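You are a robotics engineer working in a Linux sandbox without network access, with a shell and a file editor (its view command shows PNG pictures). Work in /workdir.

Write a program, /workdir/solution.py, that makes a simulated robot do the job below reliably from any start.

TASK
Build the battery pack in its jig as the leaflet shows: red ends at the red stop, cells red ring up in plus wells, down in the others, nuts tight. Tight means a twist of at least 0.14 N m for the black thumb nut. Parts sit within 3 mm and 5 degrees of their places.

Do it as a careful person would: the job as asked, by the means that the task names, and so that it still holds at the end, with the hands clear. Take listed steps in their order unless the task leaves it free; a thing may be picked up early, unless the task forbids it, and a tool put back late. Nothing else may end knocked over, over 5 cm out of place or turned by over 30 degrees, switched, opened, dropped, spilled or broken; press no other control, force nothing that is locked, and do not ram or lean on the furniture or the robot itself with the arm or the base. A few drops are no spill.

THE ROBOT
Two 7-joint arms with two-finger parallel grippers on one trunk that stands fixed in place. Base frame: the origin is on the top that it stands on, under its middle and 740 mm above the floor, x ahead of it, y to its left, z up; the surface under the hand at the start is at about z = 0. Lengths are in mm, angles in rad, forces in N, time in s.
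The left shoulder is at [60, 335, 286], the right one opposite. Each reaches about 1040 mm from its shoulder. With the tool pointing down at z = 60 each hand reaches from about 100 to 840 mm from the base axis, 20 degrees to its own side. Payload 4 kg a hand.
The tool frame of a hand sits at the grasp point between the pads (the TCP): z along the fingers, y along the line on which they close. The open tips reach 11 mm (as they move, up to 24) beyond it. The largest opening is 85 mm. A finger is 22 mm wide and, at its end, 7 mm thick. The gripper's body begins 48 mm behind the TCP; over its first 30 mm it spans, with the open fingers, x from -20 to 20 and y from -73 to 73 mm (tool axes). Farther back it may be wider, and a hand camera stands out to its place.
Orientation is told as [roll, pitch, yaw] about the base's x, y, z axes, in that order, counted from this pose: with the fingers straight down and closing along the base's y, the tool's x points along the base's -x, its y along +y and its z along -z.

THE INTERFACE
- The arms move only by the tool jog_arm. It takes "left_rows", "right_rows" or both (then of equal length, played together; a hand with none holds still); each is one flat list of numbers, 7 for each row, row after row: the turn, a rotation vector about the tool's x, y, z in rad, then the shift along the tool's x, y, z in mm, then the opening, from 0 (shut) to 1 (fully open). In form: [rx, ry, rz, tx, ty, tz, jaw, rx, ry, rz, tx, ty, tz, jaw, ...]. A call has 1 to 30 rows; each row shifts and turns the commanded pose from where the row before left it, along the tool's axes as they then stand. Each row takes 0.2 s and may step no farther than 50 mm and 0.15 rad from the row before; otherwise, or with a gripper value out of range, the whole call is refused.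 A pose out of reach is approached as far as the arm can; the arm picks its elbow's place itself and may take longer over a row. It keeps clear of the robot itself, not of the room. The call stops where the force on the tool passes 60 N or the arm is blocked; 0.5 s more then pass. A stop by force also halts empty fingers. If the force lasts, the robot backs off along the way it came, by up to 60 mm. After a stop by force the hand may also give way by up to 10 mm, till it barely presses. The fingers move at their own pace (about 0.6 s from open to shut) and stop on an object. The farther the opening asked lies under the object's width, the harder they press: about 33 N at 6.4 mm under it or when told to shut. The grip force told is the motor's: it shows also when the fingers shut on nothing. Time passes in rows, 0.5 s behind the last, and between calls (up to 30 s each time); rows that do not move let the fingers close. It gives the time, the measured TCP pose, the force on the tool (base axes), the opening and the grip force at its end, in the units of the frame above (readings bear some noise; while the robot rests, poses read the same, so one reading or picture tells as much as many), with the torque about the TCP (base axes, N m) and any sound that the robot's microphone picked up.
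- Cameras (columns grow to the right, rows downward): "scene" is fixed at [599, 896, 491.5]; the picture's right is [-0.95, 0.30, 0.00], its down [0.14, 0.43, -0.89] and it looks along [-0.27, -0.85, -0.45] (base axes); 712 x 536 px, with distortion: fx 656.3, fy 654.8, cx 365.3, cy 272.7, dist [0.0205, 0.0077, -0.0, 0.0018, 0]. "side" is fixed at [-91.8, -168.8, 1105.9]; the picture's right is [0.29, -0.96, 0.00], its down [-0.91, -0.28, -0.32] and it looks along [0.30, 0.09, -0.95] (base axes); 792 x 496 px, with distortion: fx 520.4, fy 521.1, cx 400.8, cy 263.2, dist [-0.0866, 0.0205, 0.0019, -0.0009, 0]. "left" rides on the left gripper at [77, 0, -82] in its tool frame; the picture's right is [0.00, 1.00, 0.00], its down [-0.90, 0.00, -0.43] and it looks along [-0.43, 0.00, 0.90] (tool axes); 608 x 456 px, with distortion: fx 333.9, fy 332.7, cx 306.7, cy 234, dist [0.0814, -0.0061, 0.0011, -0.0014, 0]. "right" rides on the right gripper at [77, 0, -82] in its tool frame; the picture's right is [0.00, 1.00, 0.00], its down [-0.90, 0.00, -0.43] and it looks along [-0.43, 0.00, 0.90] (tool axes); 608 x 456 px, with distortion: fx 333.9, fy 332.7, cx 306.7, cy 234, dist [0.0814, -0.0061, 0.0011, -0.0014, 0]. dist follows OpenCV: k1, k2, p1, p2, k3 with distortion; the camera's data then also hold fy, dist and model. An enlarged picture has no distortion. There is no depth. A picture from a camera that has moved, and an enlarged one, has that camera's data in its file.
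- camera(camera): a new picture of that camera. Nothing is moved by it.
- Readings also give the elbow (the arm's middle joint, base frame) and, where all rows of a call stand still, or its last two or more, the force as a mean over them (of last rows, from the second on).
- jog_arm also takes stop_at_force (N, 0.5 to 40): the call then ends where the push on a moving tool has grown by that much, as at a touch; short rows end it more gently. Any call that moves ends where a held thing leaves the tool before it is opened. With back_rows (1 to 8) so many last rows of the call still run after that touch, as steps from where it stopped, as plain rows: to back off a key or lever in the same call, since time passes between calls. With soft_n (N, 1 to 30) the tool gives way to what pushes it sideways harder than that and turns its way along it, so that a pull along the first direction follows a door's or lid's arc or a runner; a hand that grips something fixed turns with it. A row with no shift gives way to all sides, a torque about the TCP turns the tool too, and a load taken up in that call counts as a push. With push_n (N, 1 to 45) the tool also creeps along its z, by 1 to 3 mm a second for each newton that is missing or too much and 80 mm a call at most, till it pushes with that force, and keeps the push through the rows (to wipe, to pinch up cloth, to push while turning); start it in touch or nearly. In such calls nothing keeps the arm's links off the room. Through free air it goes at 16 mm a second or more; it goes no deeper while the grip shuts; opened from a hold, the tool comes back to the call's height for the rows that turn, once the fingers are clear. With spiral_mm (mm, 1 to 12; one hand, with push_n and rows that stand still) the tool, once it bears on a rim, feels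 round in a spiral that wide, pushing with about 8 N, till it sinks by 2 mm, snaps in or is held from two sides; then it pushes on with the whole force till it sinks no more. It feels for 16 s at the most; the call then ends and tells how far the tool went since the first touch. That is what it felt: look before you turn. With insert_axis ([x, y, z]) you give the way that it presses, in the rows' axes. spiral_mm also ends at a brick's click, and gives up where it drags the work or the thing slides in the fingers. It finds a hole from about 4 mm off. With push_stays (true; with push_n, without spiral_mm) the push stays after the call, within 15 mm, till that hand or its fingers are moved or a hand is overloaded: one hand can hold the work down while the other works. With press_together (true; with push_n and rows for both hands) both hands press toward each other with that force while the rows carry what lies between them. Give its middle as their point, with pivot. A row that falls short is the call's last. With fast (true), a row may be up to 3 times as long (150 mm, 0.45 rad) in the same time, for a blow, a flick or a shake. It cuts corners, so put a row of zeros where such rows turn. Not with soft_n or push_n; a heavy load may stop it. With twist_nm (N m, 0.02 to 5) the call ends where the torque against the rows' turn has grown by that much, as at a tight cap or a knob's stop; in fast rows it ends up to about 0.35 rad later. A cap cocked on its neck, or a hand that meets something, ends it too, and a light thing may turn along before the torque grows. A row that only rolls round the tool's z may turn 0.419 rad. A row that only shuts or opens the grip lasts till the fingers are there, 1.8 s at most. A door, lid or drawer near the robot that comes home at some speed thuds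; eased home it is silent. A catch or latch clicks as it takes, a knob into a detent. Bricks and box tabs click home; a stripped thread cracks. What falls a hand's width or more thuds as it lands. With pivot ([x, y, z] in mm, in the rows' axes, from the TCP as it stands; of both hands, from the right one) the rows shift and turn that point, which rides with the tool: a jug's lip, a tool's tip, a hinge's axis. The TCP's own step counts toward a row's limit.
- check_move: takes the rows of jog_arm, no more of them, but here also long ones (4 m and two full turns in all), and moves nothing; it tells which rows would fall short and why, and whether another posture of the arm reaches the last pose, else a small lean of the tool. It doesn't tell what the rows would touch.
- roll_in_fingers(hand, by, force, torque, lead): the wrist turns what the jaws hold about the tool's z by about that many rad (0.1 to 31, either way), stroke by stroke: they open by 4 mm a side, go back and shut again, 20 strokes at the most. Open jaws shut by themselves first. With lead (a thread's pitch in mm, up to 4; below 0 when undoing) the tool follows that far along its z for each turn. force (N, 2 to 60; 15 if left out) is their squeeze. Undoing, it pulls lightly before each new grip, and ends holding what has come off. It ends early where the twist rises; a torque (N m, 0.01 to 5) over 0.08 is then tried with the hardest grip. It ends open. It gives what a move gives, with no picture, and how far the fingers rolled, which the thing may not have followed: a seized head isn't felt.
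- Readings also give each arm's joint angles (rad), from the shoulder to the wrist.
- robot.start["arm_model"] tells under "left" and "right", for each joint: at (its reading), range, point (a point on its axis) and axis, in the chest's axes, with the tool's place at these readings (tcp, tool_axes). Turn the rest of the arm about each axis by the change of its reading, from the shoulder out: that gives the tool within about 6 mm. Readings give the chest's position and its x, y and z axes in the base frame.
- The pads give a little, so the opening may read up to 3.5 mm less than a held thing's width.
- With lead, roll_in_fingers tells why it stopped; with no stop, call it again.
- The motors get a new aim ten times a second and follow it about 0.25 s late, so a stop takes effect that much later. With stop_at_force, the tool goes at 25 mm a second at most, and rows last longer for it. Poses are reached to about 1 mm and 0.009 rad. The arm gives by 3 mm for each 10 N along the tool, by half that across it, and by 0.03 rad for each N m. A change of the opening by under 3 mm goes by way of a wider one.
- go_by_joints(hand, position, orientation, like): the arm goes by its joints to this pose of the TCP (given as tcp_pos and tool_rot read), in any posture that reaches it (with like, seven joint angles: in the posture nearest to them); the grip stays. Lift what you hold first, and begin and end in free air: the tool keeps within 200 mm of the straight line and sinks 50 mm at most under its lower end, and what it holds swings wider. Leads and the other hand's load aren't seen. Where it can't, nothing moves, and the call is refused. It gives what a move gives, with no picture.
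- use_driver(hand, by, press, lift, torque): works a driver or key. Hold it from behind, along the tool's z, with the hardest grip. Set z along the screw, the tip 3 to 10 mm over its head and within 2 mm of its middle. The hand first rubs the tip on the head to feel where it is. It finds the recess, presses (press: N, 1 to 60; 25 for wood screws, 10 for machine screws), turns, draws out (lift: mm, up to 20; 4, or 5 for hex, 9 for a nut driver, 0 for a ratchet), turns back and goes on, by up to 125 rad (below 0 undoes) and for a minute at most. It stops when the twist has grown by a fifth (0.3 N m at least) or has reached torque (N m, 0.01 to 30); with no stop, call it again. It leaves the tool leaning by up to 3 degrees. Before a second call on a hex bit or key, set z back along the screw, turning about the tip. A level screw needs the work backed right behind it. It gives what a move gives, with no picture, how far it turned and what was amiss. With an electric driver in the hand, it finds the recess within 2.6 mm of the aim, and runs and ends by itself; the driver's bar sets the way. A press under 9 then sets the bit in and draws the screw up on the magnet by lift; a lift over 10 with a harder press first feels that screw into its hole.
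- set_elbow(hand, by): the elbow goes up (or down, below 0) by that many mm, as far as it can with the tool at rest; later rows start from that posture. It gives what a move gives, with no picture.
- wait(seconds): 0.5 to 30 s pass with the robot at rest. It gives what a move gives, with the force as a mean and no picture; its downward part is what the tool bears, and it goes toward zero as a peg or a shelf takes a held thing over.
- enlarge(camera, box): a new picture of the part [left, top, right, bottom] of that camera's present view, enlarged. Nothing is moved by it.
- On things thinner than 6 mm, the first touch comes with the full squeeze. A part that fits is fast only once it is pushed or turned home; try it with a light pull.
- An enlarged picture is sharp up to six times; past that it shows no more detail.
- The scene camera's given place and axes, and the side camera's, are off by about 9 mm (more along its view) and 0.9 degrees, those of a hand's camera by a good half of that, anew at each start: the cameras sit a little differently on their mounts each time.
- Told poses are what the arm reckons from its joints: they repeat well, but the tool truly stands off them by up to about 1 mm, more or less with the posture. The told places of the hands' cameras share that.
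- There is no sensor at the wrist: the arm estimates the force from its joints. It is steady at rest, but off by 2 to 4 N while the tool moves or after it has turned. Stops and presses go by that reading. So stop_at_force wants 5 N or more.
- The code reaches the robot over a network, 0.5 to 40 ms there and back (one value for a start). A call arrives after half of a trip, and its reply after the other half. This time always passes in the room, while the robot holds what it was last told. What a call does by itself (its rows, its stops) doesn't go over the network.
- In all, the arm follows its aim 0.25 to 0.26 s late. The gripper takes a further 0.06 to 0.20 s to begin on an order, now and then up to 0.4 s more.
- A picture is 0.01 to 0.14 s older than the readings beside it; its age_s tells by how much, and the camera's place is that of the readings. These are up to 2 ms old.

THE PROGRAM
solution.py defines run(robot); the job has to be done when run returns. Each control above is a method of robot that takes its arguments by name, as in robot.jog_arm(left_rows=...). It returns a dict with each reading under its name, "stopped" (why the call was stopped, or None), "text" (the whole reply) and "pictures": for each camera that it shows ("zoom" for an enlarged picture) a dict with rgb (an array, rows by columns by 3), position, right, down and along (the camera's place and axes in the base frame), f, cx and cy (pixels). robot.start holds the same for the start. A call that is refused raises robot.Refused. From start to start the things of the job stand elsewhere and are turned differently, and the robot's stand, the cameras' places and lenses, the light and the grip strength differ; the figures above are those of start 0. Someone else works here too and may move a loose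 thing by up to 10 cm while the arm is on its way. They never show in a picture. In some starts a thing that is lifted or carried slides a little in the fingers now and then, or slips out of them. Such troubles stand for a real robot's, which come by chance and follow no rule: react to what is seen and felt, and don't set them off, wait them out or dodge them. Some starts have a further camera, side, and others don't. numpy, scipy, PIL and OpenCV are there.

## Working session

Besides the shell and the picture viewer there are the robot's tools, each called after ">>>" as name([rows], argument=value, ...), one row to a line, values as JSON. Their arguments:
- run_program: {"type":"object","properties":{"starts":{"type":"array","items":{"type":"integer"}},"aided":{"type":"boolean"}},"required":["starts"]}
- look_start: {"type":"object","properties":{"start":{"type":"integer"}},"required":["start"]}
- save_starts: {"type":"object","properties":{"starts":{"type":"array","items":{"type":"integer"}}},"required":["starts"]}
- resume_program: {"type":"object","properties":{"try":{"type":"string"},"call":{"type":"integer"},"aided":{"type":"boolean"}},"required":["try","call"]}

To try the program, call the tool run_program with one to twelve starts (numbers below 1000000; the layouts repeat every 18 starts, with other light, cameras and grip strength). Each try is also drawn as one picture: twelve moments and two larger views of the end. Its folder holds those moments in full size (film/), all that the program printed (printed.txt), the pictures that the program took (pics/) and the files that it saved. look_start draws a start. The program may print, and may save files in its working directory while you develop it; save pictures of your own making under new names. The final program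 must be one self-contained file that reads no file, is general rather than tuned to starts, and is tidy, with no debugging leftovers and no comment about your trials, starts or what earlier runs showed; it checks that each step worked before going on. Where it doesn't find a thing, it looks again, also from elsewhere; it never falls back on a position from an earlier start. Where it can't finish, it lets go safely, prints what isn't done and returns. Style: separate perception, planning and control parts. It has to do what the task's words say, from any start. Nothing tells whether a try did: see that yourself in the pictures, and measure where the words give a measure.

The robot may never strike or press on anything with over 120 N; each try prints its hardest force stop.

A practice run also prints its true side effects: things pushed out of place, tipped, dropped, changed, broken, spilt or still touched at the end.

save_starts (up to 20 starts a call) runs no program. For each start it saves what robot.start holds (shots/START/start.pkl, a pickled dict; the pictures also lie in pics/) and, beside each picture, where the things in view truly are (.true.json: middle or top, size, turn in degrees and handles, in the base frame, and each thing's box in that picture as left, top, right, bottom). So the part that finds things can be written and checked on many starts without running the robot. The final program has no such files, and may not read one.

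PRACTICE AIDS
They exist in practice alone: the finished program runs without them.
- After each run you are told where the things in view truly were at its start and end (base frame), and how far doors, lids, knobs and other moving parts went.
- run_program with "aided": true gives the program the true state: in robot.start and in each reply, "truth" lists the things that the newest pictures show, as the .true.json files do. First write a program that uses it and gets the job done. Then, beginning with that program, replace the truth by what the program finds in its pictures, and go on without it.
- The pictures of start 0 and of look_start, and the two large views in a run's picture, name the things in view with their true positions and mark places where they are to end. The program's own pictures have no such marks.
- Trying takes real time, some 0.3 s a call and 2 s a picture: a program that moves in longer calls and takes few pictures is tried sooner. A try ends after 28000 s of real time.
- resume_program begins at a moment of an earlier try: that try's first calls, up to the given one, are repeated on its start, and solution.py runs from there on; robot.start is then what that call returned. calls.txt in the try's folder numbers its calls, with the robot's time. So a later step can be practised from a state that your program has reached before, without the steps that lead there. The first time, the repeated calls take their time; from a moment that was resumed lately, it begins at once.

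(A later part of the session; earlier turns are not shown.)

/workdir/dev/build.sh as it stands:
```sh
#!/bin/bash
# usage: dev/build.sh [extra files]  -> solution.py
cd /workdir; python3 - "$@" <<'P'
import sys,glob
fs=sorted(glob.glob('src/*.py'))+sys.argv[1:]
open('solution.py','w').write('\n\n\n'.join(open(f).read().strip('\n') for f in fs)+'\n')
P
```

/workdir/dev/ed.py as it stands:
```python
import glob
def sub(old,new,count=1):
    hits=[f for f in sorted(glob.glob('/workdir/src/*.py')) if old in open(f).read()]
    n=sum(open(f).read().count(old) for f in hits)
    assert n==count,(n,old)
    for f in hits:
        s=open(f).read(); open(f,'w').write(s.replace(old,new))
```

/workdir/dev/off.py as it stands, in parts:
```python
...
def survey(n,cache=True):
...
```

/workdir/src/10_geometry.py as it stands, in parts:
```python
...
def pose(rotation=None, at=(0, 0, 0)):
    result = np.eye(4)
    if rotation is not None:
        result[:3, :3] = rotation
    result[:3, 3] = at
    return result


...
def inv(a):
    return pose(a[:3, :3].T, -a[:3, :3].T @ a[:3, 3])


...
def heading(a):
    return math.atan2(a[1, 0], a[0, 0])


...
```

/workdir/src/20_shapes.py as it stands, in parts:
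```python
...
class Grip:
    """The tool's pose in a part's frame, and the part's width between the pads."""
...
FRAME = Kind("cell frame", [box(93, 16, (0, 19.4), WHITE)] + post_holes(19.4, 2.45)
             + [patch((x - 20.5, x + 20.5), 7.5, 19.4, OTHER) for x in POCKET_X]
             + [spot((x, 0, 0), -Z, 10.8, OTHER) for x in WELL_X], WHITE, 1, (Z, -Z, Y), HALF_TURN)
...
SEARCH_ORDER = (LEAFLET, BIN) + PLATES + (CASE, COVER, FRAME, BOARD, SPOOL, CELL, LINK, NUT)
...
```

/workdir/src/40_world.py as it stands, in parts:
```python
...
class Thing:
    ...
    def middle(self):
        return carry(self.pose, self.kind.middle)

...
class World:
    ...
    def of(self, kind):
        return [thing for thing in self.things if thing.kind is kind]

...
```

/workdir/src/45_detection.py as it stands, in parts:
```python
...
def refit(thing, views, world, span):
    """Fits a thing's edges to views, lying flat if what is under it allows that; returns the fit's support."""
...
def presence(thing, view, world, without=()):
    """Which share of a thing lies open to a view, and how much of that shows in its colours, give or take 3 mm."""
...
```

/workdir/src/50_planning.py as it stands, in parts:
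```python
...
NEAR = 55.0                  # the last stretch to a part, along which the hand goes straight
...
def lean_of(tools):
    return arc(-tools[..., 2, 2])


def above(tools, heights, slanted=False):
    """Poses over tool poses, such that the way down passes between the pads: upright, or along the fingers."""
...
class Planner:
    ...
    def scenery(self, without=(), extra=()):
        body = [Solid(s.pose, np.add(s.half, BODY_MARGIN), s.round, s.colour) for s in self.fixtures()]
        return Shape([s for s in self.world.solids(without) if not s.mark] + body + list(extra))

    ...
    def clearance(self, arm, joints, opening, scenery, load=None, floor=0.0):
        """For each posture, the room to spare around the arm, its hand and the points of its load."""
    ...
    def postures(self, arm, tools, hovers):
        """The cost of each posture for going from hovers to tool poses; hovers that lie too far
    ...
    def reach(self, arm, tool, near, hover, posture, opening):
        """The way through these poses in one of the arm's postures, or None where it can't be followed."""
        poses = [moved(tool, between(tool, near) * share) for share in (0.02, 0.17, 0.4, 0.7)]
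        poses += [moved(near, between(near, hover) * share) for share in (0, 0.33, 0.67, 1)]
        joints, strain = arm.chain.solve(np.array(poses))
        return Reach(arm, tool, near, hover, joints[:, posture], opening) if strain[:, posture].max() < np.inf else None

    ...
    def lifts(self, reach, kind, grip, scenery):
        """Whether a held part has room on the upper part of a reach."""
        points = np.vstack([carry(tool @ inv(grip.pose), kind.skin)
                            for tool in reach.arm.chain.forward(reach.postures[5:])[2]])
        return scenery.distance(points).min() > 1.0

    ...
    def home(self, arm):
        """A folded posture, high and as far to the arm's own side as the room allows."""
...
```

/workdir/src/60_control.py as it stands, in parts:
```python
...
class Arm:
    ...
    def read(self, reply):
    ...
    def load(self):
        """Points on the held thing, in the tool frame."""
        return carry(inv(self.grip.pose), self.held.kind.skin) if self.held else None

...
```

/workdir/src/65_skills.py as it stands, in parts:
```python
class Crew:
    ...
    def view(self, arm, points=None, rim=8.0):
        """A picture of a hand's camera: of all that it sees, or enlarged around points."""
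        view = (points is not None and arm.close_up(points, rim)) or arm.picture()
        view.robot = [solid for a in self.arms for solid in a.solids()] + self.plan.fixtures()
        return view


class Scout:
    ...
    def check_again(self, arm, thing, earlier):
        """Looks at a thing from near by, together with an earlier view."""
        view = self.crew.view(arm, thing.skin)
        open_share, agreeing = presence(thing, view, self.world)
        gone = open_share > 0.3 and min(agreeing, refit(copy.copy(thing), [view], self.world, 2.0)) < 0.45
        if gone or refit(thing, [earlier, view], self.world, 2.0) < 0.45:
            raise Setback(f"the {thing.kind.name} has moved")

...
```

```bash
cd /workdir && python3 - <<'P'
exec(open('dev/ed.py').read())
sub('''        view = self.crew.view(arm, thing.skin)
        open_share, agreeing = presence(thing, view, self.world)
        gone = open_share > 0.3 and min(agreeing, refit(copy.copy(thing), [view], self.world, 2.0)) < 0.45
''','''        view, before = self.crew.view(arm, thing.skin), thing.pose
        open_share, agreeing = presence(thing, view, self.world)
        gone = open_share > 0.3 and min(agreeing, refit(thing, [view], self.world, 2.0)) < 0.45
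        thing.pose = before
''')
P
cat dev/all_dry.sh dev/dry.py dev/all_detect.sh; cat src/20_shapes.py
```

```text
export OMP_NUM_THREADS=1; cd /workdir; (timeout 550 python3 dev/dry.py 0 1 2 3 4 5 6 7 8 > tmp/y1.txt 2>&1 & timeout 550 python3 dev/dry.py 9 10 11 12 13 14 15 16 17 > tmp/y2.txt 2>&1; wait); cat tmp/y1.txt tmp/y2.txt | uniq -c | cut -c6-420
# planning-only dry run: python3 dev/dry.py N... [-v]
exec(open('dev/off.py').read())
V='-v' in sys.argv; KINDS={k.name:k for k in SEARCH_ORDER}; CPU={}
def timed(name):
    f=getattr(Planner,name)
    def g(*a,**k):
        t=time.process_time(); r=f(*a,**k); CPU[name]=CPU.get(name,0)+time.process_time()-t; return r
    setattr(Planner,name,g)
for n in('supply','route','put','handover','set_down','viewpoint','in_the_way','grasp'): timed(n)
def jog(s,goal,step=35,**o):
    if o.get('stop_at_force',99)<9: goal=shift(0,0,7 if o['stop_at_force']==8 else 4)@goal
    for k in range(1,5):
        j,st=s.chain.solve(moved(s.pose,between(s.pose,goal)*k/4)[None]); d=np.where(np.isfinite(st[0]),np.abs(j[0]-s.joints).max(1),np.inf)
        if d.min()>1.2: s.short=True; s.stopped=None; LOG.append('SHORT'); return False
        s.joints=j[0,d.argmin()]
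    s.pose=goal; s.short=False; return True
def swing_to(s,j,d=0): CPU['swing']=CPU.get('swing',0)+.8+3*np.abs(j-s.joints).max(); s.joints=np.array(j); s.pose=s.chain.forward(j)[2]; return True
def set_opening(s,o): s.opening=o if o else s.want
Arm.jog,Arm.swing_to,Arm.set_opening,Arm.settle=jog,swing_to,set_opening,lambda s:None
Arm.roll=lambda s,by,t:(0.0,True)
_g=Handler.grip
def grip(s,arm,thing,g): arm.want=g.width; _g(s,arm,thing,g)
Handler.grip=grip
for n in('check_around','check_target','check_again','check_grip','sight_slot','find','look_at'): setattr(Scout,n,lambda *a:None)
Scout.sight_handover=lambda s,g,t:g.part_pose; Scout.sight_seat=lambda s,a,slot:np.eye(4); Scout.sight_nut=lambda s,a,n:n.pose[:3,3]
def wrapm(name,fmt):
    f=getattr(Handler,name)
    def g(s,*a):
        LOG.append(fmt(*a)); V and print(LOG[-1],flush=True); r=f(s,*a)
        if name=='post_observer' and not r: LOG.append('NOOBS')
        return r
    setattr(Handler,name,g)
ln=lambda t:'' if lean_of(t)<.2 else '/%d'%math.degrees(lean_of(t))
wrapm('pick',lambda p:f"{p.thing.kind.name.split()[-1]}:{p.reach.arm.side[0]}{ln(p.reach.tool)}"+('' if p.reach.opening-p.grip.width>20 else '!%d'%(p.reach.opening-p.grip.width))+(f" {p.thing.middle.round()}" if V else ''))
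wrapm('insert',lambda r,s:'>'+ln(r.tool)); wrapm('hand_over',lambda h:'H'); wrapm('set_down',lambda r:'DOWN'+ln(r.tool)); wrapm('tighten',lambda s:'T'); wrapm('post_observer',lambda r,s:'')
_r=Planner.route
def route(s,arm,goal,thorough=False):
    r=_r(s,arm,goal,thorough)
    if thorough: LOG.append('RRT%d'%len(r or []))
    if r is None and thorough and '-r' in sys.argv:
        o=s.other(arm); sc=s.scenery(extra=o.solids()+o.cargo()); J=np.linspace(arm.joints,goal,9)
        print('NOROUTE',arm.side,arm.joints,goal,arm.pose[:3,3].round(),arm.chain.forward(goal)[2][:3,3].round(),'other',o.at_home,o.pose[:3,3].round(),'\n  all',s.clearance(arm,J,arm.opening,sc,arm.load()).round(),'other',s.clearance(arm,J,arm.opening,Shape(o.solids()),arm.load()).round(),'room',s.clearance(arm,J,arm.opening,Shape([]),arm.load()).round(),flush=True)
    return r
Planner.route=route
for n in map(int,[a for a in sys.argv[1:] if a[0]!='-']):
    LOG=[]; CPU.clear(); W,plan,arms,views,M=survey(n); W.things=[Thing(KINDS[k],p) for k,p in load(f'tmp/world{n}.pkl')]; W.floor=0.; W.add_board_rest()
    if len(W.of(NUT))<2: W.things.append(Thing(NUT,P(215,655,5,0,31)))
    J=Job(arms[0].robot); J.crew.arms[:]=arms; J.crew.world=J.world=J.scout.world=J.handler.world=J.plan.world=W
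    J.scout.choose_homes(); J.scout.survey=lambda:None; t=time.process_time(); J.run(); J.finish()
    print(n,'DONE' if not J.undone() else 'UNDONE','%.0fs'%(time.process_time()-t),' '.join(l for l in LOG if l),{k:round(v) for k,v in CPU.items() if v>4},flush=True)
export OMP_NUM_THREADS=1; cd /workdir; (python3 dev/t_detect.py 0 1 2 3 4 5 6 7 8 -v > tmp/d1.txt 2>&1 & python3 dev/t_detect.py 9 10 11 12 13 14 15 16 17 -v > tmp/d2.txt 2>&1; wait); grep -hv '^   ' tmp/d1.txt tmp/d2.txt
# =============================================================================
# What the robot and the things of the job look like
# =============================================================================

DOWN = np.diag([-1.0, 1.0, -1.0])                     # the tool's axes when it points down
CAMERA = shift(77, 0, -82) @ turn(Y, -0.4447) @ turn(Z, PI / 2)
CAMERA_FOCAL, CAMERA_SIZE = 334.0, np.array([608, 456])
FULL_OPENING = 85.2


def tip_reach(opening):
    """How far the finger tips stand beyond the TCP."""
    return math.sqrt(57.5 ** 2 - (opening / 2 - 5.7) ** 2) - 33.3


def finger_pad():
    """The visible end of a finger; its origin lies on the gripping face, at the tip."""
    return [box(11.19, (0, 1.43), (-37.8, -3.7), DARK), box(11.19, (1.43, 6.5), (-37.8, -3.7), GREY),
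            box(8, (0, 1.43), (-3.7, 0), DARK), box(8, (1.43, 6.5), (-3.7, 0), GREY),
            box(7.16, (6.5, 13.5), (-37.8, -8), DARK), box(7.16, (1.4, 6.5), (-38.8, -37.8), DARK)]


OPEN_FINGERS = Shape(solid for spin in (0, PI) for solid in
                     placed(turn(Z, spin) @ shift(0, 42.98, 10.74) @ turn(X, 0.0028), finger_pad()))


def hand_parts(opening):
    """The hand in the tool frame: groups of solids, each with the room that it wants around it."""
    def bar(a, b, half_width):
        a, b = np.r_[0, a], np.r_[0, b]
        along = unit(b - a)
        frame = pose(np.c_[X, np.cross(along, X), along], (a + b) / 2)
        return Solid(frame, (half_width, 6.3, norm(b - a) / 2 + 5), False, DARK)

    half, tip = opening / 2, tip_reach(opening)
    pivot = np.array([half + 7.5, tip - 44.5])
    knuckle = pivot + (18, -6.5)
    swung = 0.699 - math.atan2(pivot[0] - 13.2, pivot[1] + 77.8) - 0.119
    driver = np.array([30.6 + 31.7 * math.cos(swung), -83.8 + 31.7 * math.sin(swung)])
    pad = [box(11.2, (half, half + 6.6), (tip - 38, tip), DARK),
           box(7.2, (half + 6.6, half + 13.6), (tip - 38, tip - 6.5), DARK)]
    linkage = [bar(pivot, knuckle, 15), bar((13.2, -77.8), pivot, 18), bar(knuckle, driver, 14)]
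    body = [box(15, 24, (-70, -48), DARK), box(16, 42, (-102, -68), DARK), peg(0, 0, (-200, -101), 38, DARK),
            box((66, 99), 14, (-116, -85), DARK), box((38, 70), 7, (-128, -106), DARK),
            box((30, 80), 47, (-166, -142), WHITE), box((-55, -30), 15, (-120, -83), DARK)]
    return [(pad + placed(turn(Z, PI), pad), 0.0), (linkage + placed(turn(Z, PI), linkage), 2.5), (body, 7.0)]


def hand_solids(opening):
    return [solid for solids, _ in hand_parts(opening) for solid in solids]


@functools.lru_cache(maxsize=None)
def hand_probes(opening):
    """Points on the hand, each with the room that it wants around it."""
    groups = [(Shape(solids).skin(7.6 + 1.6 * room), room) for solids, room in hand_parts(opening)]
    return np.vstack([points for points, _ in groups]), np.concatenate([np.full(len(p), r) for p, r in groups])


CAMERA_MAST = [peg(0, 0, (0, 100), 48, GREY), box((-115, 78), 30, (88, 135), DARK), peg(0, 0, (100, 1100), 22, DARK)]


@dataclass(eq=False)
class Grip:
    """The tool's pose in a part's frame, and the part's width between the pads."""
    pose: np.ndarray
    width: float
    cost: float = 0.0


@dataclass(eq=False)
class Kind:
    """A sort of thing. It is spotted by its key colour, may rest with any of ups pointing up,
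    and looks the same under each of twins. Its origin is the middle of its underside."""
    name: str
    solids: list
    key: int
    count: int = 1
    ups: tuple = (Z,)
    twins: tuple = (np.eye(4),)
    round: bool = False
    grips: list = field(default_factory=list)

    def __post_init__(self):
        self.shape = Shape(self.solids)
        self.size = float(np.ptp(self.shape.skin(12), axis=0).max())
        self.skin = self.shape.skin(max(4.0, self.size / 18))
        self.surface = surface = self.shape.surface(max(3.4, self.size / 22))
        self.middle = np.average(surface.points, axis=0, weights=surface.areas)
        self.face = surface.areas.sum() / 4
        keyed = surface.areas * (surface.colours == self.key)
        self.key_area, self.key_middle = keyed.sum(), np.average(surface.points, axis=0, weights=keyed)

    def alike(self, a, b, within, angle):
        """Whether two poses look about the same."""
        if norm(carry(a, self.middle) - carry(b, self.middle)) > within:
            return False
        if self.round:
            return a[:3, 2] @ b[:3, 2] > math.cos(angle)
        return min(norm(between(a @ twin, b)[3:]) for twin in self.twins) < angle

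    def unspun(self, where):
        """The same pose; for a round thing that does not stand, with its y level and its x upward."""
        if not self.round or abs(where[2, 2]) > 0.9998:
            return where
        return where @ turn(Z, math.atan2(where[2, 1], where[2, 0]))

    def resting(self, up):
        """The pose in which it lies on z = 0 with that side up and its middle over the origin."""
        turned = pose(swing(up, Z)) @ shift(-self.middle)
        return shift(0, 0, -carry(turned, self.skin)[:, 2].min()) @ turned

    def squared(self, grip):
        """The nearest tool pose to a grip's in which both pads lie flat on the thing."""
        closing = unit(grip.pose[:3, 1] * [1, 1, 0]) if self.round else np.round(grip.pose[:3, 1])
        off = (grip.pose[:3, 3] - Z * grip.width / 2) @ closing
        return pose(swing(grip.pose[:3, 1], closing) @ grip.pose[:3, :3], grip.pose[:3, 3] - off * closing)

    def pinched(self, up, closing, width, levels, offsets=(0,), cost=0.0):
        """Adds grips for when it rests with that side up: the tips end at levels over its
        underside, at offsets along it, with the tool upright or leaning."""
        foot = carry(inv(self.resting(up)), np.zeros(3))
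        foot += closing * ((Z * width / 2 - foot) @ closing)
        for (rank, level), offset, lean, side in itertools.product(
                enumerate(levels), offsets, np.radians(np.arange(-45, 46, 15)), (1, -1)):
            z = rotation_of(closing * lean) @ -up
            x = np.cross(side * closing, z)
            tip = foot + offset * np.cross(up, closing) + up * (level + 6 * abs(math.sin(lean)))
            tip += 5 * np.sign(round(x @ up, 3)) * x
            self.grips.append(Grip(pose(np.c_[x, side * closing, z], tip - z * tip_reach(width)), width,
                                   cost + 0.5 * rank + abs(offset) / 50 + 1.5 * abs(lean)))
        return self


JIG_FLOOR = 8.0
POST_X, WELL_X, POCKET_X = 84.0, [62.5 - 25 * k for k in range(6)], [50.0, 0.0, -50.0]
THREAD_PITCH, THREAD_LENGTH = 0.7, 3.2                # a nut first sits this far over its seat
NUT_TORQUE = 0.2                                      # N m; 0.14 counts as tight
HALF_TURN = (np.eye(4), turn(Z, PI))
ANY_TURN = tuple(turn(Z, k * PI / 6) for k in range(12))
ANY_SIDE = (Z, -Z, Y, -Y)
ALONG = (0, -24, 24, -50, 50)


def post_holes(z, radius):
    return [spot((side * POST_X, 0, z), Z, radius, OTHER) for side in (1, -1)]


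def end_stop(colour):
    return [box((94, 107), 23.2, (8, 24), colour), box((76.5, 94), (17, 23.2), (8, 24), colour),
            box((76.5, 94), (-23.2, -17), (8, 24), colour)]


def post(x):
    return [peg(x, 0, (36, 59.6), 3.6), peg(x, 0, (59.5, 92), 2.0), peg(x, 0, (92, 107), 2.1, WHITE)]


JIG = Kind("jig", [box(128, 42, (0, 8), GREY)] + end_stop(RED) + placed(turn(Z, PI), end_stop(WHITE)), RED)

CASE = Kind("cell case", [box((-93, 76), 16, (0, 36), DARK), box((76, 93), 16, (0, 4), DARK),
                          box((76, 93), 16, (4, 36), RED)] + post(POST_X) + post(-POST_X)
            + [spot((x, 0, 36), Z, 10.75, OTHER) for x in WELL_X]
            + [spot((x, 16 * side, 23.5), side * Y, 8.1, WHITE if k % 2 else RED)
               for k, x in enumerate(WELL_X) for side in (1, -1)], RED, ups=(Z, Y, -Y))
CASE.pinched(Z, Y, 32, (17, 23), ALONG).pinched(Y, Z, 36, (12,), ALONG).pinched(-Y, Z, 36, (12,), ALONG)

CELL = Kind("cell", [peg(0, 0, (0, 56), 10.5, MINT), peg(0, 0, (56, 70), 10.5, RED),
                     peg(0, 0, (70, 70.5), 3.9, WHITE), spot((0, 0, 0), -Z, 8.0, OTHER)],
            RED, 6, (Z, X, -Z), ANY_TURN, True)
CELL.pinched(Z, Y, 21, (46, 53)).pinched(-Z, Y, 21, (46, 53)).pinched(X, Y, 21, (2.5, 6), (-19, 19, 0))

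FRAME = Kind("cell frame", [box(93, 16, (0, 19.4), WHITE)] + post_holes(19.4, 2.45)
             + [patch((x - 20.5, x + 20.5), 7.5, 19.4, OTHER) for x in POCKET_X]
             + [spot((x, 0, 0), -Z, 10.8, OTHER) for x in WELL_X], WHITE, 1, (Z, -Z, Y), HALF_TURN)
FRAME.pinched(Z, Y, 32, (4, 9), ALONG).pinched(-Z, Y, 32, (4,), ALONG).pinched(Y, Z, 19.4, (14,), ALONG)

LINK = Kind("cell link", [box(20, 7, (0, 1.8), COPPER), box(17, 6, (1.8, 13.8), ORANGE)],
            ORANGE, 3, (Z, Y, -Z), HALF_TURN)
LINK.pinched(Z, Y, 12, (6.8,)).pinched(Z, X, 34, (6.8,), cost=1.0)
LINK.pinched(Y, X, 40, (1.5, 4)).pinched(-Z, X, 40, (1.5, 4)).pinched(-Z, Y, 14, (3,), cost=1.0)

BOARD = Kind("balance board", [box(93, 16, (0, 1.8), GREEN), peg(POST_X, 0, (1.8, 9), 7.45, RED),
                               peg(-POST_X, 0, (1.8, 9), 7.45, DARK), patch((66, 76), 11.2, 1.8, RED),
                               box(11, (-14.4, -6), (1.8, 7.5), WHITE)] + post_holes(9, 2.35), GREEN, ups=(Z, -Z))
BOARD.pinched(Z, Y, 32, (-5, -2.5, 0.3), ALONG).pinched(-Z, Y, 32, (2,), ALONG)

COVER = Kind("pack cover", [box(93, 19.5, (17, 20), BLUE), box(93, (17, 19.5), (0, 17), BLUE),
                            box(93, (-19.5, -17), (0, 17), BLUE), patch(50, 13, 20, WHITE)] + post_holes(20, 2.5),
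             BLUE, 1, (Z, -Z, Y), HALF_TURN)
COVER.pinched(Z, Y, 39, (6, 10), ALONG).pinched(-Z, Y, 39, (2,), ALONG).pinched(Y, Z, 20, (20,), ALONG)

NUT = Kind("thumb nut", [peg(0, 0, (0, 11), 9.9, DARK), spot((0, 0, 11), Z, 2.3, OTHER)], DARK, 2, (Z, X),
           ANY_TURN, True)
NUT.pinched(Z, Y, 20, (2.5, 5)).pinched(X, Y, 20, (2.5, 5))

LEAFLET = Kind("leaflet", placed(shift(0, -96, 2) @ turn(X, 1.05), [box(210, (0, 303), (-3, 0), WHITE)])
               + [box(205, (-90, 96), (0, 3), WHITE)]
               + placed(shift(0, 78, 0) @ turn(X, 1.95), [box(130, (0, 190), (0, 50), WHITE)]), WHITE)
CELL_HOLDER = Kind("cell holder", [box(140, 105, (0, 6), GREY)]
                   + [solid for x in (35, 105) for y in (-70, 0, 70)
                      for solid in (peg(x, y, (6, 22), 16, GREY), spot((x, y, 22), Z, 11.3, DARK))], GREY)
PARTS_HOLDER = Kind("parts holder", [box(145, 110, (0, 6), GREY)], GREY, twins=HALF_TURN)
BOARD_REST = Kind("board rest", [box((x - 6, x + 6), 14, (6, 18), GREY) for x in (-54, 54)], GREY)
BIN = Kind("bin", [box(78, 56, (0, 70), ORANGE)], ORANGE)
SPOOL = Kind("wire reel", [peg(0, 0, (0, 3), 35, DARK), peg(0, 0, (3, 47), 28, BLUE),
                           peg(0, 0, (47, 50), 35, DARK)], BLUE, round=True)

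PARTS = (CASE, COVER, FRAME, BOARD, CELL, LINK, NUT)
TALL, PLATES = (LEAFLET, BIN, SPOOL), (CELL_HOLDER, PARTS_HOLDER, JIG)
SEARCH_ORDER = (LEAFLET, BIN) + PLATES + (CASE, COVER, FRAME, BOARD, SPOOL, CELL, LINK, NUT)
PACK = box(93, 19.5, (8, 122))                        # the room that the finished pack takes in the jig


@dataclass(eq=False)
class Slot:
    """A place in the pack: the seat in its base's frame, and the height over it at which the part first may touch."""
    name: str
    kind: Kind
    seat: np.ndarray
    entry: float
    base: Kind = CASE
    thing: "Thing" = None

    def holds(self, offset):
        """Whether a part that lies so far off the seat sits in it."""
        turned = arc(offset[2, 2]) if self.kind.round else min(
            norm(vector_of(offset @ twin)) for twin in self.kind.twins)
        x, y, z = carry(offset, self.kind.middle) - self.kind.middle
        return math.hypot(x, y) < 2.3 and -2.5 < z < 2.2 + THREAD_LENGTH * (self.kind is NUT) and turned < 0.085


def leaflet_steps():
    """The pack's places in the leaflet's order. The red ends lie toward +x."""
    return ([Slot("the case in the jig", CASE, shift(0, 0, JIG_FLOOR), 16, JIG)]
            + [Slot(f"a cell, ring up, in well {k + 1}", CELL, shift(WELL_X[k], 0, 4), 32) for k in (0, 2, 4)]
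            + [Slot(f"a cell, ring down, in well {k + 1}", CELL, shift(WELL_X[k], 0, 74.5) @ turn(X, PI), 32)
               for k in (1, 3, 5)]
            + [Slot("the frame", FRAME, shift(0, 0, 59.6), 48)]
            + [Slot(f"link {k + 1}", LINK, shift(x, 0, 74.5), 6) for k, x in enumerate(POCKET_X)]
            + [Slot("the balance board", BOARD, shift(0, 0, 89), 19),
               Slot("the cover", COVER, shift(0, 0, 82.2), 14)]
            + [Slot(f"the nut at the {end} end", NUT, shift(x, 0, 101.8), 7.4)
               for end, x in (("red", POST_X), ("white", -POST_X))])
```

```bash
cd /workdir && head -30 dev/off.py && dev/build.sh dev/hook.py && time bash dev/all_dry.sh
```

```text
import glob,pickle,warnings
for f in sorted(glob.glob('/workdir/src/*.py')): exec(compile(open(f).read(),f,'exec'))
exec(open('/workdir/dev/tools.py').read())
def P(x,y,z,yaw=0,pitch=0): return shift(x,y,z)@turn(Z,math.radians(yaw))@turn(Y,math.radians(pitch))
class FakeRobot:
    class Refused(Exception): pass
    def __init__(s,n): s.start=load(f'/workdir/shots/{n}/start.pkl')
    def camera(s,camera): return s.start
import os
NAMES={'case':CASE,'frame':FRAME,'board':BOARD,'cover':COVER,'cell':CELL,'link':LINK,'nut':NUT,'leaflet':LEAFLET,'bin':BIN,'reel':SPOOL}
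def truth(n):
    T={}
    for f in glob.glob(f'/workdir/shots/{n%18}/pics/*.true.json')+glob.glob(f'/workdir/shots/{n%18+18}/pics/*.true.json'):
        d=json.load(open(f)); d=d if isinstance(d,list) else d.get('things',d)
        for t in d:
            k=CELL_HOLDER if t['name']=='cell holder' else PARTS_HOLDER if 'holder' in t['name'] else NAMES[t['name'].split()[-1]]
            if not any(k is a and norm(np.subtract(c,t['centre']))<6 for a,c in T): T[(k,tuple(t['centre']))]=t
    return [(k,t) for (k,_),t in T.items()]
def survey(n,cache=True):
    d=load(glob.glob(f'/workdir/runs/01[123]_start{n}/survey.pkl')[0]); r=FakeRobot.__new__(FakeRobot); r.start=d['start']
    arms=[Arm(r,s) for s in('left','right')]; W=World(d['ground']); plan=Planner(W,arms); views=[]
    tones={a.side:np.median([t for t in (table_tone(r['shot']['rgb']) for r in d['views'] if r['side']==a.side) if t is not None][:9],axis=0) for a in arms}
    f=f'/workdir/tmp/mount{n}.pkl'
    if cache and os.path.exists(f): M=load(f)
    else:
        M={s:camera_mount([(View(r['shot'],tones[s]),[View(p,tones[s]) for p in r['fingers']]) for r in d['views'] if r['side']==s and r['fingers']]) for s in tones}; pickle.dump(M,open(f,'wb'))
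    for a in arms: a.mount=M[a.side][1]; a.tones=[tones[a.side]]
    for k,r in enumerate(d['views']):
        for a,st in zip(arms,r['state']): a.pose,a.joints,a.opening=st
        v=View(r['shot'],tones[r['side']],M[r['side']][1],k); v.robot=[s for a in arms for s in a.solids()]+plan.fixtures(); W.chart(v); views.append(v)
 1 0 DONE 18s case:r > cell:l > cell:l > cell:l > cell:l H > cell:l H > cell:r H > frame:l > link:l > link:l > link:l/31 DOWN/45 link:r > board:l > cover:l > nut:r > nut:r > T T {'supply': 5, 'route': 6, 'swing': 333, 'viewpoint': 5, 'handover': 4}
 1 1 DONE 33s frame:l DOWN cell:l/36 DOWN/45 case:l > cell:l > cell:l > cell:l > cell:l H > cell:l H > cell:l H > frame:r > link:l > link:r > link:r/13 > board:l > cover:l > nut:r/30 DOWN/29 nut:r > nut:r/30 DOWN/29 nut:l > T T {'grasp': 6, 'set_down': 7, 'route': 7, 'swing': 350, 'supply': 14, 'viewpoint': 6, 'handover': 8}
 1 2 DONE 24s case:r > cell:r > cell:l > cell:l > cell:l H > cell:l H > cell:r H > frame:r > link:l > link:l > link:r/19 >/15 board:l > cover:l > nut:r > nut:r/30 DOWN/29 nut:r > T T {'grasp': 5, 'supply': 11, 'route': 6, 'swing': 352, 'viewpoint': 5, 'handover': 7}
 1 3 DONE 18s case:r > cell:l > cell:l > cell:l > cell:l H > cell:r H > cell:l H > frame:r > link:l > link:r > link:l/44 DOWN/45 link:r > board:l > cover:l > nut:r > nut:r/15 DOWN/14 nut:r > T T {'supply': 5, 'route': 7, 'swing': 357, 'viewpoint': 6}
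 1 4 DONE 18s case:l > cell:l > cell:l > cell:l > cell:l H > cell:l H > cell:l H > frame:r > link:l > link:r/14 >/15 link:l/30!14 >/30 board:l > cover:r > nut:r > nut:l/14 DOWN/14 nut:l > T T {'supply': 6, 'route': 6, 'swing': 336, 'viewpoint': 5, 'handover': 5}
 1 5 DONE 122s case:l/13 >/15 cell:l > cell:l > cell:r > cell:r/14 H > cell:r/14 H > cell:r/14 H > frame:l/14 >/15 link:l > link:l > link:r/29!14 >/30 board:l/15 >/14 cover:r > nut:l > nut:l > T T {'put': 4, 'supply': 104, 'route': 4, 'swing': 322, 'handover': 109}
 3 the nut at the white end: no hand can take the thumb nut
 1 6 DONE 64s frame:l DOWN case:r > cell:r > cell:r > cell:l > cell:l H > cell:r/15 H > cell:r/15 H > frame:l > link:l > link:l > link:l > board:r > cover:r > nut:r/30 DOWN/29 nut:r > nut:l/45 DOWN/45 nut:r RRT2 > T T {'grasp': 21, 'set_down': 14, 'route': 7, 'swing': 400, 'supply': 36, 'viewpoint': 5, 'handover': 17}
 1 7 DONE 16s link:l DOWN case:r > cell:l > cell:l > cell:l > cell:l H > cell:r H > cell:l H > frame:r > link:r > link:r > link:r/14 DOWN/14 link:r > board:l > cover:l > nut:r > nut:r > T T {'route': 6, 'swing': 354, 'viewpoint': 5}
 1 8 UNDONE 127s case:r > cell:l > cell:l > cell:l > cell:r H > cell:r H > cell:l H > cover:l DOWN link:r DOWN link:r/14 DOWN/14 link:r DOWN link:l DOWN link:r DOWN link:l DOWN link:r DOWN link:r DOWN link:r DOWN link:l DOWN link:l DOWN link:l DOWN link:r/14 DOWN/14 link:l DOWN link:l/14 DOWN/14 link:l DOWN link:l DOWN link:l DOWN link:r DOWN link:r DOWN link:l/14 DOWN/14 link:r/14 DOWN/14 link:l DOWN link:l/14 
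 1 9 DONE 28s frame:l DOWN case:r > cell:l > cell:l > cell:l > cell:l H > cell:l H RRT2 > cell:l H > frame:r > link:l > link:l > link:l/30 DOWN/29 link:r/29 DOWN/49 link:l > board:l > cover:l > nut:l > nut:r/30 DOWN/29 nut:r > T T {'grasp': 4, 'set_down': 4, 'route': 9, 'swing': 430, 'supply': 10, 'viewpoint': 7, 'handover': 5}
 1 10 DONE 26s link:l DOWN case:l > cell:l > cell:l > cell:l > cell:l H RRT3 > cell:r H > cell:l H > frame:l > link:l > link:l > link:l > board:l > cover:r > nut:r > nut:l/15 DOWN/14 nut:l > T T {'grasp': 7, 'route': 7, 'swing': 330, 'supply': 10, 'viewpoint': 5, 'handover': 5}
 1 11 DONE 32s frame:l DOWN case:r > cell:r > cell:r > cell:l > cell:l H > cell:r H > cell:r H > frame:r > link:l/14 >/15 link:l/14 >/15 link:r/29 >/30 board:r!14 > cover:r > nut:r > nut:l > T T {'route': 6, 'swing': 342, 'supply': 15, 'viewpoint': 6, 'handover': 17}
 1 12 DONE 22s link:r/15 DOWN/14 case:r > cell:r > cell:l > cell:l > cell:l H > cell:l H > cell:r H > frame:r > link:r > link:r > link:l > board:l > cover:l > nut:r > nut:r/29 DOWN/29 nut:l > T T {'grasp': 5, 'swing': 313, 'supply': 10, 'handover': 6}
 1 13 DONE 19s link:r DOWN case:l > cell:l > cell:l > cell:l > cell:l H > cell:l H RRT2 > cell:r/15 H > frame:r > link:r > link:l > link:l > board:l > cover:l > nut:r/14 DOWN/14 nut:r > nut:r/15 DOWN/14 nut:r > T T {'route': 4, 'swing': 414, 'supply': 8}
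 1 14 DONE 28s cell:l DOWN case:l > cell:l > cell:l > cell:l > cell:l H > cell:l H > cell:r H > frame:r > link:l > link:l > link:r/14 >/15 board:l RRT2 > cover:l > nut:l > nut:l/29 DOWN/29 nut:r > T T {'route': 9, 'swing': 357, 'supply': 9, 'viewpoint': 8, 'handover': 11}
 1 15 DONE 26s case:r > cell:l > cell:l > cell:l > cell:l H > cell:l H > cell:r H > frame:l/15 > link:r > link:r > link:l/30 DOWN/49 link:l > board:l > cover:l/17 >/14 nut:l/44 DOWN/45 nut:r > nut:l/45 DOWN/45 nut:r > T T {'grasp': 6, 'supply': 13, 'route': 6, 'swing': 384, 'viewpoint': 6, 'handover': 7}
 1 16 DONE 35s frame:r DOWN case:r > cell:l > cell:l > cell:l > cell:l H > cell:r H > cell:l H > frame:r > link:l > link:l > link:l!9 > board:l > cover:l > nut:l/14 DOWN/14 nut:l > nut:l DOWN/29 nut:l > T T {'route': 6, 'swing': 329, 'supply': 16, 'viewpoint': 5, 'handover': 17}
 1 17 DONE 23s case:r > cell:r > cell:r > cell:r > cell:l H > cell:r H > cell:l H > frame:r > link:l/14 >/14 link:l > link:l/30 DOWN/49 link:r > board:r > cover:r/12 >/14 nut:r > nut:l/15 DOWN/14 nut:l > T T {'supply': 8, 'route': 7, 'swing': 368, 'viewpoint': 6, 'handover': 7}
real	7m31.023s
user	11m36.150s
sys	0m2.055s
```

```bash
cd /workdir && cat > tmp/q.py <<'P'
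exec(open('dev/off.py').read())
KINDS={k.name:k for k in SEARCH_ORDER}
for n in (8,6):
    W,plan,arms,views,M=survey(n); W.things=[Thing(KINDS[k],p) for k,p in load(f'tmp/world{n}.pkl')]
    for t in W.things: print(n,t.kind.name,t.middle.round(),round(math.degrees(heading(t.pose))),round(t.pose[2,2],2))
    print([a.chain.shoulder for a in arms])
P
OMP_NUM_THREADS=1 python3 tmp/q.py; ls shots/8/pics
```

```text
8 leaflet [608.  75. 100.] -84 1.0
8 bin [630. 622.  35.] -176 1.0
8 cell holder [319. 314.   4.] 2 1.0
8 parts holder [ 327. -250.    3.] 0 1.0
8 jig [310.  40.   6.] -90 1.0
8 cell case [ 429. -331.   28.] 13 1.0
8 pack cover [ 219. -249.   20.] 90 1.0
8 cell frame [100. -79.  10.] 89 1.0
8 balance board [ 293. -249.   21.] 90 1.0
8 wire reel [ 655. -523.   25.] -148 1.0
8 cell [307. 323.  41.] -59 1.0
8 cell [299. 255.  41.] 58 1.0
8 cell [445. 344.  41.] -120 1.0
8 cell [320. 378.  41.] 135 1.0
8 cell [407. 478.  35.] 39 1.0
8 cell [451. 261.  41.] 120 1.0
8 cell link [416.  85.   6.] -129 1.0
8 cell link [225. 193.  11.] 73 0.99
8 cell link [208.  56.   6.] 88 1.0
8 thumb nut [224. 252.  11.] -127 1.0
8 thumb nut [119. 382.   5.] 60 1.0
[array([ 60.1, 330. , 285.9]), array([  60.1, -330. ,  285.9])]
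6 leaflet [652.   9. 100.] 136 1.0
6 bin [216. 458.  35.] 49 1.0
6 cell holder [240.  30.   4.] 45 1.0
6 parts holder [ 521. -463.    3.] 27 1.0
6 jig [ 403. -176.    6.] -45 1.0
6 cell case [ 682. -436.   28.] -105 1.0
6 pack cover [ 428. -608.   19.] -63 0.99
6 cell frame [ 444. -216.   17.] -130 1.0
6 balance board [ 491. -478.   21.] 117 1.0
6 wire reel [1044. -322.   25.] 24 1.0
6 cell [ 77. 146.  35.] -115 1.0
6 cell [103. 179.  35.] -129 1.0
6 cell [236. -47.  41.] 128 1.0
6 cell [310. 100.  41.] 149 1.0
6 cell [162.   2.  41.] 159 1.0
6 cell [322.  48.  41.] -61 1.0
6 cell link [ 197. -238.    6.] 77 1.0
6 cell link [494. -59.   6.] 51 1.0
6 cell link [350. 126.  10.] 78 0.99
6 thumb nut [117. -23.  11.] 38 1.0
6 thumb nut [67. 43.  6.] -67 1.0
[array([ 60.17, 330.09, 285.9 ]), array([  60.03, -329.91,  285.9 ])]
000_left.json
000_left.png
000_left.true.json
000_right.json
000_right.png
000_right.true.json
000_scene.json
000_scene.png
000_scene.true.json
000_side.json
000_side.png
000_side.true.json
```

View /workdir/shots/8/pics/000_scene.png

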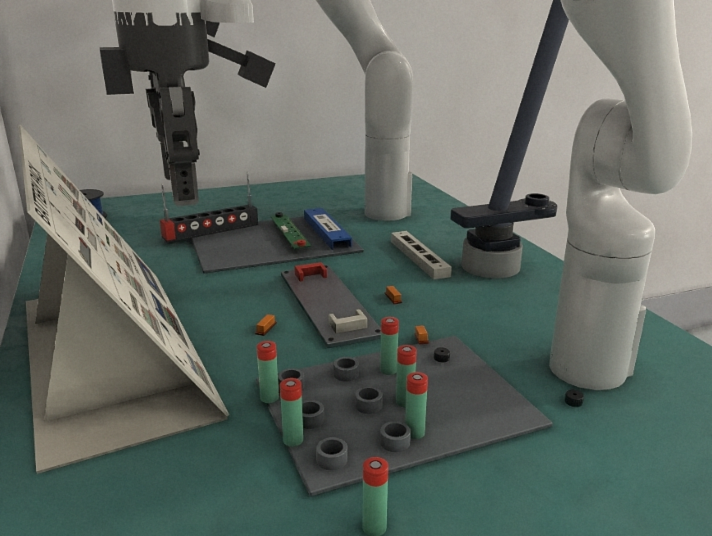

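```bash
cd /workdir && cat > tmp/q.py <<'P'
exec(open('dev/off.py').read())
KINDS={k.name:k for k in SEARCH_ORDER}
n=8
W,plan,arms,views,M=survey(n); W.things=[Thing(KINDS[k],p) for k,p in load(f'tmp/world{n}.pkl')]; W.floor=0.
for a in arms: a.home=plan.home(a)
fr=W.of(FRAME)[0]
sc=plan.scenery([fr])
for arm in arms:
  for twin in FRAME.twins:
    for g in FRAME.grips:
        tool=fr.pose@twin@g.pose
        if lean_of(tool)>0.9 or abs(tool[2,1])>.3 or g.cost>2.3 or tool[2,3]>25: continue
        hov=above(tool,140)
        h,low,c=plan.postures(arm,tool[None],hov[None])
        if not np.isfinite(c).any(): continue
        k=c[0].argmin()
        r=plan.reach(arm,tool,above(tool,NEAR),h[0],k,g.width+14)
        if r is None: print(arm.side,tool[:3,3].round(),'noreach'); continue
        cl=plan.clearance(arm,r.postures,r.opening,sc)
        if cl.min()>-12: print(arm.side,tool[:3,3].round(),round(math.degrees(lean_of(tool))),tool[:3,0].round(1),round(g.cost,1),cl.round(), plan.lifts(r,FRAME,Grip(inv(fr.pose)@tool,0),sc))
P
OMP_NUM_THREADS=1 python3 tmp/q.py | head -60
```

```text
(no output)
```

```bash
cd /workdir && sed -i 's/if cl.min()>-12/if cl.min()>-52/; s/or tool\[2,3\]>25//' tmp/q.py && OMP_NUM_THREADS=1 python3 tmp/q.py | head -60; sed -n 1,400p src/10_geometry.py | grep -n "def \|^class " 
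```

```text
left [100. -86.  30.] 30 [-0.  -0.9 -0.5] 0.8 [-22. -22. -22. -22. -21.  -7.  -3.  -5.] False
left [100. -80.  29.] 15 [-0.  -1.  -0.3] 0.4 [-1. -1. -1. -0. -1. -2. -1. -1.] False
left [100. -79.  27.] 0 [-0. -1. -0.] 0.0 [-8. -8. -8. -1.  3.  2.  3.  3.] False
left [100. -78.  29.] 15 [-0.  -1.   0.3] 0.4 [-19. -19.  -9.  -8.   0.   9.   9.   9.] False
left [100. -78.  29.] 15 [ 0.   1.  -0.3] 0.4 [-47. -42. -35. -27. -20. -10.  -3.   1.] False
left [100. -72.  30.] 30 [-0.  -0.9  0.5] 0.8 [-34. -30. -30. -21. -16.  -5.   6.   6.] False
left [100. -72.  30.] 30 [ 0.   0.9 -0.5] 0.8 [-34. -31. -30. -21. -16.  -5.   5.   5.] False
left [100. -62.  30.] 30 [-0.  -0.9 -0.5] 1.3 [-2. -2. -3. -3. -3. -3. -4. -4.] False
left [100. -56.  29.] 15 [-0.  -1.  -0.3] 0.9 [-8. -8. -7. -0. -0.  0. -1. -1.] False
left [100. -55.  27.] 0 [-0. -1. -0.] 0.5 [-17. -12.  -8.  -6.  -5.  -4.   4.   4.] False
left [100. -54.  29.] 15 [-0.  -1.   0.3] 0.9 [-29. -29. -25. -21. -16. -11.   4.   5.] False
left [100. -54.  29.] 15 [ 0.   1.  -0.3] 0.9 [-29. -29. -25. -21. -17. -11.   4.   5.] False
left [  99. -110.   30.] 30 [-0.  -0.9 -0.5] 1.3 [-43. -43. -43. -43. -41. -28. -14.  -4.] False
left [  99. -104.   29.] 15 [-0.  -1.  -0.3] 0.9 [-1. -1. -2. -2. -2. -2. -3. -3.] False
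left [ 100. -103.   27.] 0 [-0. -1. -0.] 0.5 [2. 2. 2. 1. 1. 2. 1. 0.] False
left [ 100. -102.   29.] 15 [-0.  -1.   0.3] 0.9 [-8. -8. -8. -8.  0.  6.  6.  6.] False
left [100. -96.  30.] 30 [-0.  -0.9  0.5] 1.3 [-25. -19. -19. -10.  -7.   7.   9.   9.] False
left [100. -96.  30.] 30 [ 0.   0.9 -0.5] 1.3 [-25. -19. -19. -11.  -6.  -6.   9.   9.] False
left [100. -42.  28.] 45 [-0.  -0.7 -0.7] 2.2 [-39. -39. -39. -39. -39. -39. -35. -15.] False
left [100. -36.  30.] 30 [-0.  -0.9 -0.5] 1.8 [ -8.  -8.  -6. -12. -12. -16. -15.  -3.] False
left [100. -30.  29.] 15 [-0.  -1.  -0.3] 1.4 [-15. -16. -17. -20. -23. -19. -15.   1.] False
left [100. -29.  27.] 0 [-0. -1. -0.] 1.0 [-32. -32. -32. -26. -27. -17. -16.   3.] False
left [100. -28.  29.] 15 [-0.  -1.   0.3] 1.4 [-34. -33. -34. -33. -33. -20. -15.  -0.] False
left [100. -28.  29.] 15 [ 0.   1.  -0.3] 1.4 [-34. -34. -34. -33. -33. -20. -15.  -0.] False
left [  99. -142.   28.] noreach
left [  99. -130.   29.] 15 [-0.  -1.  -0.3] 1.4 [-3. -3. -2. -2. -3. -4. -3. -3.] False
left [  99. -129.   27.] 0 [-0. -1. -0.] 1.0 [ 1.  0.  0.  0.  1. -0. -1. -0.] False
left [  99. -128.   29.] 15 [-0.  -1.   0.3] 1.4 [-1. -1.  4.  5.  5.  4.  4.  5.] False
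left [  99. -122.   30.] 30 [-0.  -0.9  0.5] 1.8 [-14. -11. -11.  -7.  -7.   7.   9.   9.] False
left [  99. -122.   30.] 30 [ 0.   0.9 -0.5] 1.8 [-28. -26. -15.  -6.  -6.  -6.   9.   9.] False
left [100. -86.  35.] 30 [-0.  -0.9 -0.5] 1.3 [-22. -22. -22. -22. -19.  -5.  -4.  -5.] False
left [100. -80.  34.] 15 [-0.  -1.  -0.3] 0.9 [-1. -1. -1. -1. -1. -2. -1. -1.] False
left [100. -79.  32.] 0 [-0. -1. -0.] 0.5 [-8. -8. -8.  3.  2.  2.  3.  3.] False
left [100. -78.  34.] 15 [-0.  -1.   0.3] 0.9 [-19. -16.  -8.  -7.   3.   9.   9.   9.] False
left [100. -78.  34.] 15 [ 0.   1.  -0.3] 0.9 [-44. -39. -32. -25. -17.  -9.  -2.   1.] False
left [100. -72.  35.] 30 [-0.  -0.9  0.5] 1.3 [-34. -30. -28. -22. -16.  -4.   5.   5.] False
left [100. -72.  35.] 30 [ 0.   0.9 -0.5] 1.3 [-34. -30. -28. -21. -16.  -3.   5.   5.] False
left [100. -62.  35.] 30 [-0.  -0.9 -0.5] 1.8 [-2. -3. -3. -3. -2. -3. -4. -4.] False
left [100. -56.  34.] 15 [-0.  -1.  -0.3] 1.4 [-8. -8. -2. -0. -0. -0. -1. -1.] False
left [100. -55.  32.] 0 [-0. -1. -0.] 1.0 [-16.  -8.  -8.  -6.  -5.  -4.   4.   4.] False
left [100. -54.  34.] 15 [-0.  -1.   0.3] 1.4 [-29. -28. -25. -16. -16. -10.   5.   5.] False
left [100. -54.  34.] 15 [ 0.   1.  -0.3] 1.4 [-29. -29. -25. -17. -17. -10.   4.   5.] False
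left [  99. -110.   35.] 30 [-0.  -0.9 -0.5] 1.8 [-43. -43. -43. -43. -39. -26. -12.  -4.] False
left [  99. -104.   34.] 15 [-0.  -1.  -0.3] 1.4 [-1. -2. -2. -2. -2. -2. -3. -3.] False
left [ 100. -103.   32.] 0 [-0. -1. -0.] 1.0 [2. 2. 2. 1. 1. 2. 1. 0.] False
left [ 100. -102.   34.] 15 [-0.  -1.   0.3] 1.4 [-8. -8. -8. -8.  5.  6.  6.  6.] False
left [100. -96.  35.] 30 [-0.  -0.9  0.5] 1.8 [-22. -19. -19.  -7.  -7.   9.   9.   9.] False
left [100. -96.  35.] 30 [ 0.   0.9 -0.5] 1.8 [-22. -19. -19.  -6.  -6.  -6.   9.   9.] False
left [100. -36.  35.] 30 [-0.  -0.9 -0.5] 2.3 [ -8.  -7.  -6. -12. -12. -16. -13.  -3.] False
left [100. -30.  34.] 15 [-0.  -1.  -0.3] 1.9 [-14. -17. -17. -20. -23. -19. -15.   0.] False
left [100. -29.  32.] 0 [-0. -1. -0.] 1.5 [-32. -32. -28. -27. -27. -16. -15.   3.] False
left [100. -28.  34.] 15 [-0.  -1.   0.3] 1.9 [-35. -34. -33. -32. -33. -18. -15.  -0.] False
left [100. -28.  34.] 15 [ 0.   1.  -0.3] 1.9 [-35. -34. -33. -32. -33. -18. -15.  -0.] False
left [  99. -130.   34.] 15 [-0.  -1.  -0.3] 1.9 [-3. -2. -2. -3. -3. -4. -3. -3.] False
left [  99. -129.   32.] 0 [-0. -1. -0.] 1.5 [ 1.  0.  0.  1.  0. -1. -1.  0.] False
left [  99. -128.   34.] 15 [-0.  -1.   0.3] 1.9 [-1. -1.  4.  5.  5.  4.  4.  5.] False
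left [  99. -122.   35.] 30 [-0.  -0.9  0.5] 2.3 [-12. -11.  -8.  -7.  -7.   9.   9.   9.] False
left [  99. -122.   35.] 30 [ 0.   0.9 -0.5] 2.3 [-26. -23. -10.  -6.  -6.  -6.   9.   9.] False
left [100. -72.  30.] 30 [ 0.   0.9 -0.5] 0.8 [-34. -31. -30. -21. -16.  -5.   5.   5.] False
left [100. -72.  30.] 30 [-0.  -0.9  0.5] 0.8 [-34. -30. -30. -21. -16.  -5.   6.   6.] False
22:def unit(v):
27:def norm(v):
31:def arc(cosine):
35:def wrap(angle):
39:def pose(rotation=None, at=(0, 0, 0)):
47:def shift(x, y=None, z=None):
51:def rotation_of(vector):
55:def vector_of(rotation):
59:def turn(axis, angle):
63:def spins(axis, angles):
74:def inv(a):
78:def carry(a, points):
82:def between(a, b):
87:def moved(a, step):
92:def swing(a, b):
100:def heading(a):
104:def ray_of(angle):
112:class Solid:
120:    def corners(self, swell=0.0):
125:def box(xs, ys, zs, colour=OTHER, mark=False):
130:def rod(start, end, radius, colour=OTHER, mark=False):
136:def peg(x, y, zs, radius, colour=OTHER, mark=False):
140:def spot(centre, normal, radius, colour):
145:def patch(xs, ys, z, colour):
149:def placed(frame, solids):
154:class Surface:
162:class Shape:
165:    def __init__(self, solids):
175:    def local(self, points, chosen):
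178:    def cast(self, eye, rays, swell=0.0):
203:    def distance(self, points, within=60.0):
218:    def skin(self, spacing):
231:    def surface(self, spacing):
232:        def middles(half):
255:    def edges(self, eye, spacing):
259:        def line(solid, a, b):Traceback (most recent call last):
  File "/workdir/tmp/q.py", line 20, in <module>
    if cl.min()>-52: print(arm.side,tool[:3,3].round(),round(math.degrees(lean_of(tool))),tool[:3,0].round(1),round(g.cost,1),cl.round(), plan.lifts(r,FRAME,Grip(inv(fr.pose)@tool,0),sc))
                     ~~~~~^^^^^^^^^^^^^^^^^^^^^^^^^^^^^^^^^^^^^^^^^^^^^^^^^^^^^^^^^^^^^^^^^^^^^^^^^^^^^^^^^^^^^^^^^^^^^^^^^^^^^^^^^^^^^^^^^^^^^^^^^^^^^^^^^^^^^^^^^^^^^^^^^^^^^^^^^^^^^^^^^
BrokenPipeError: [Errno 32] Broken pipe
```

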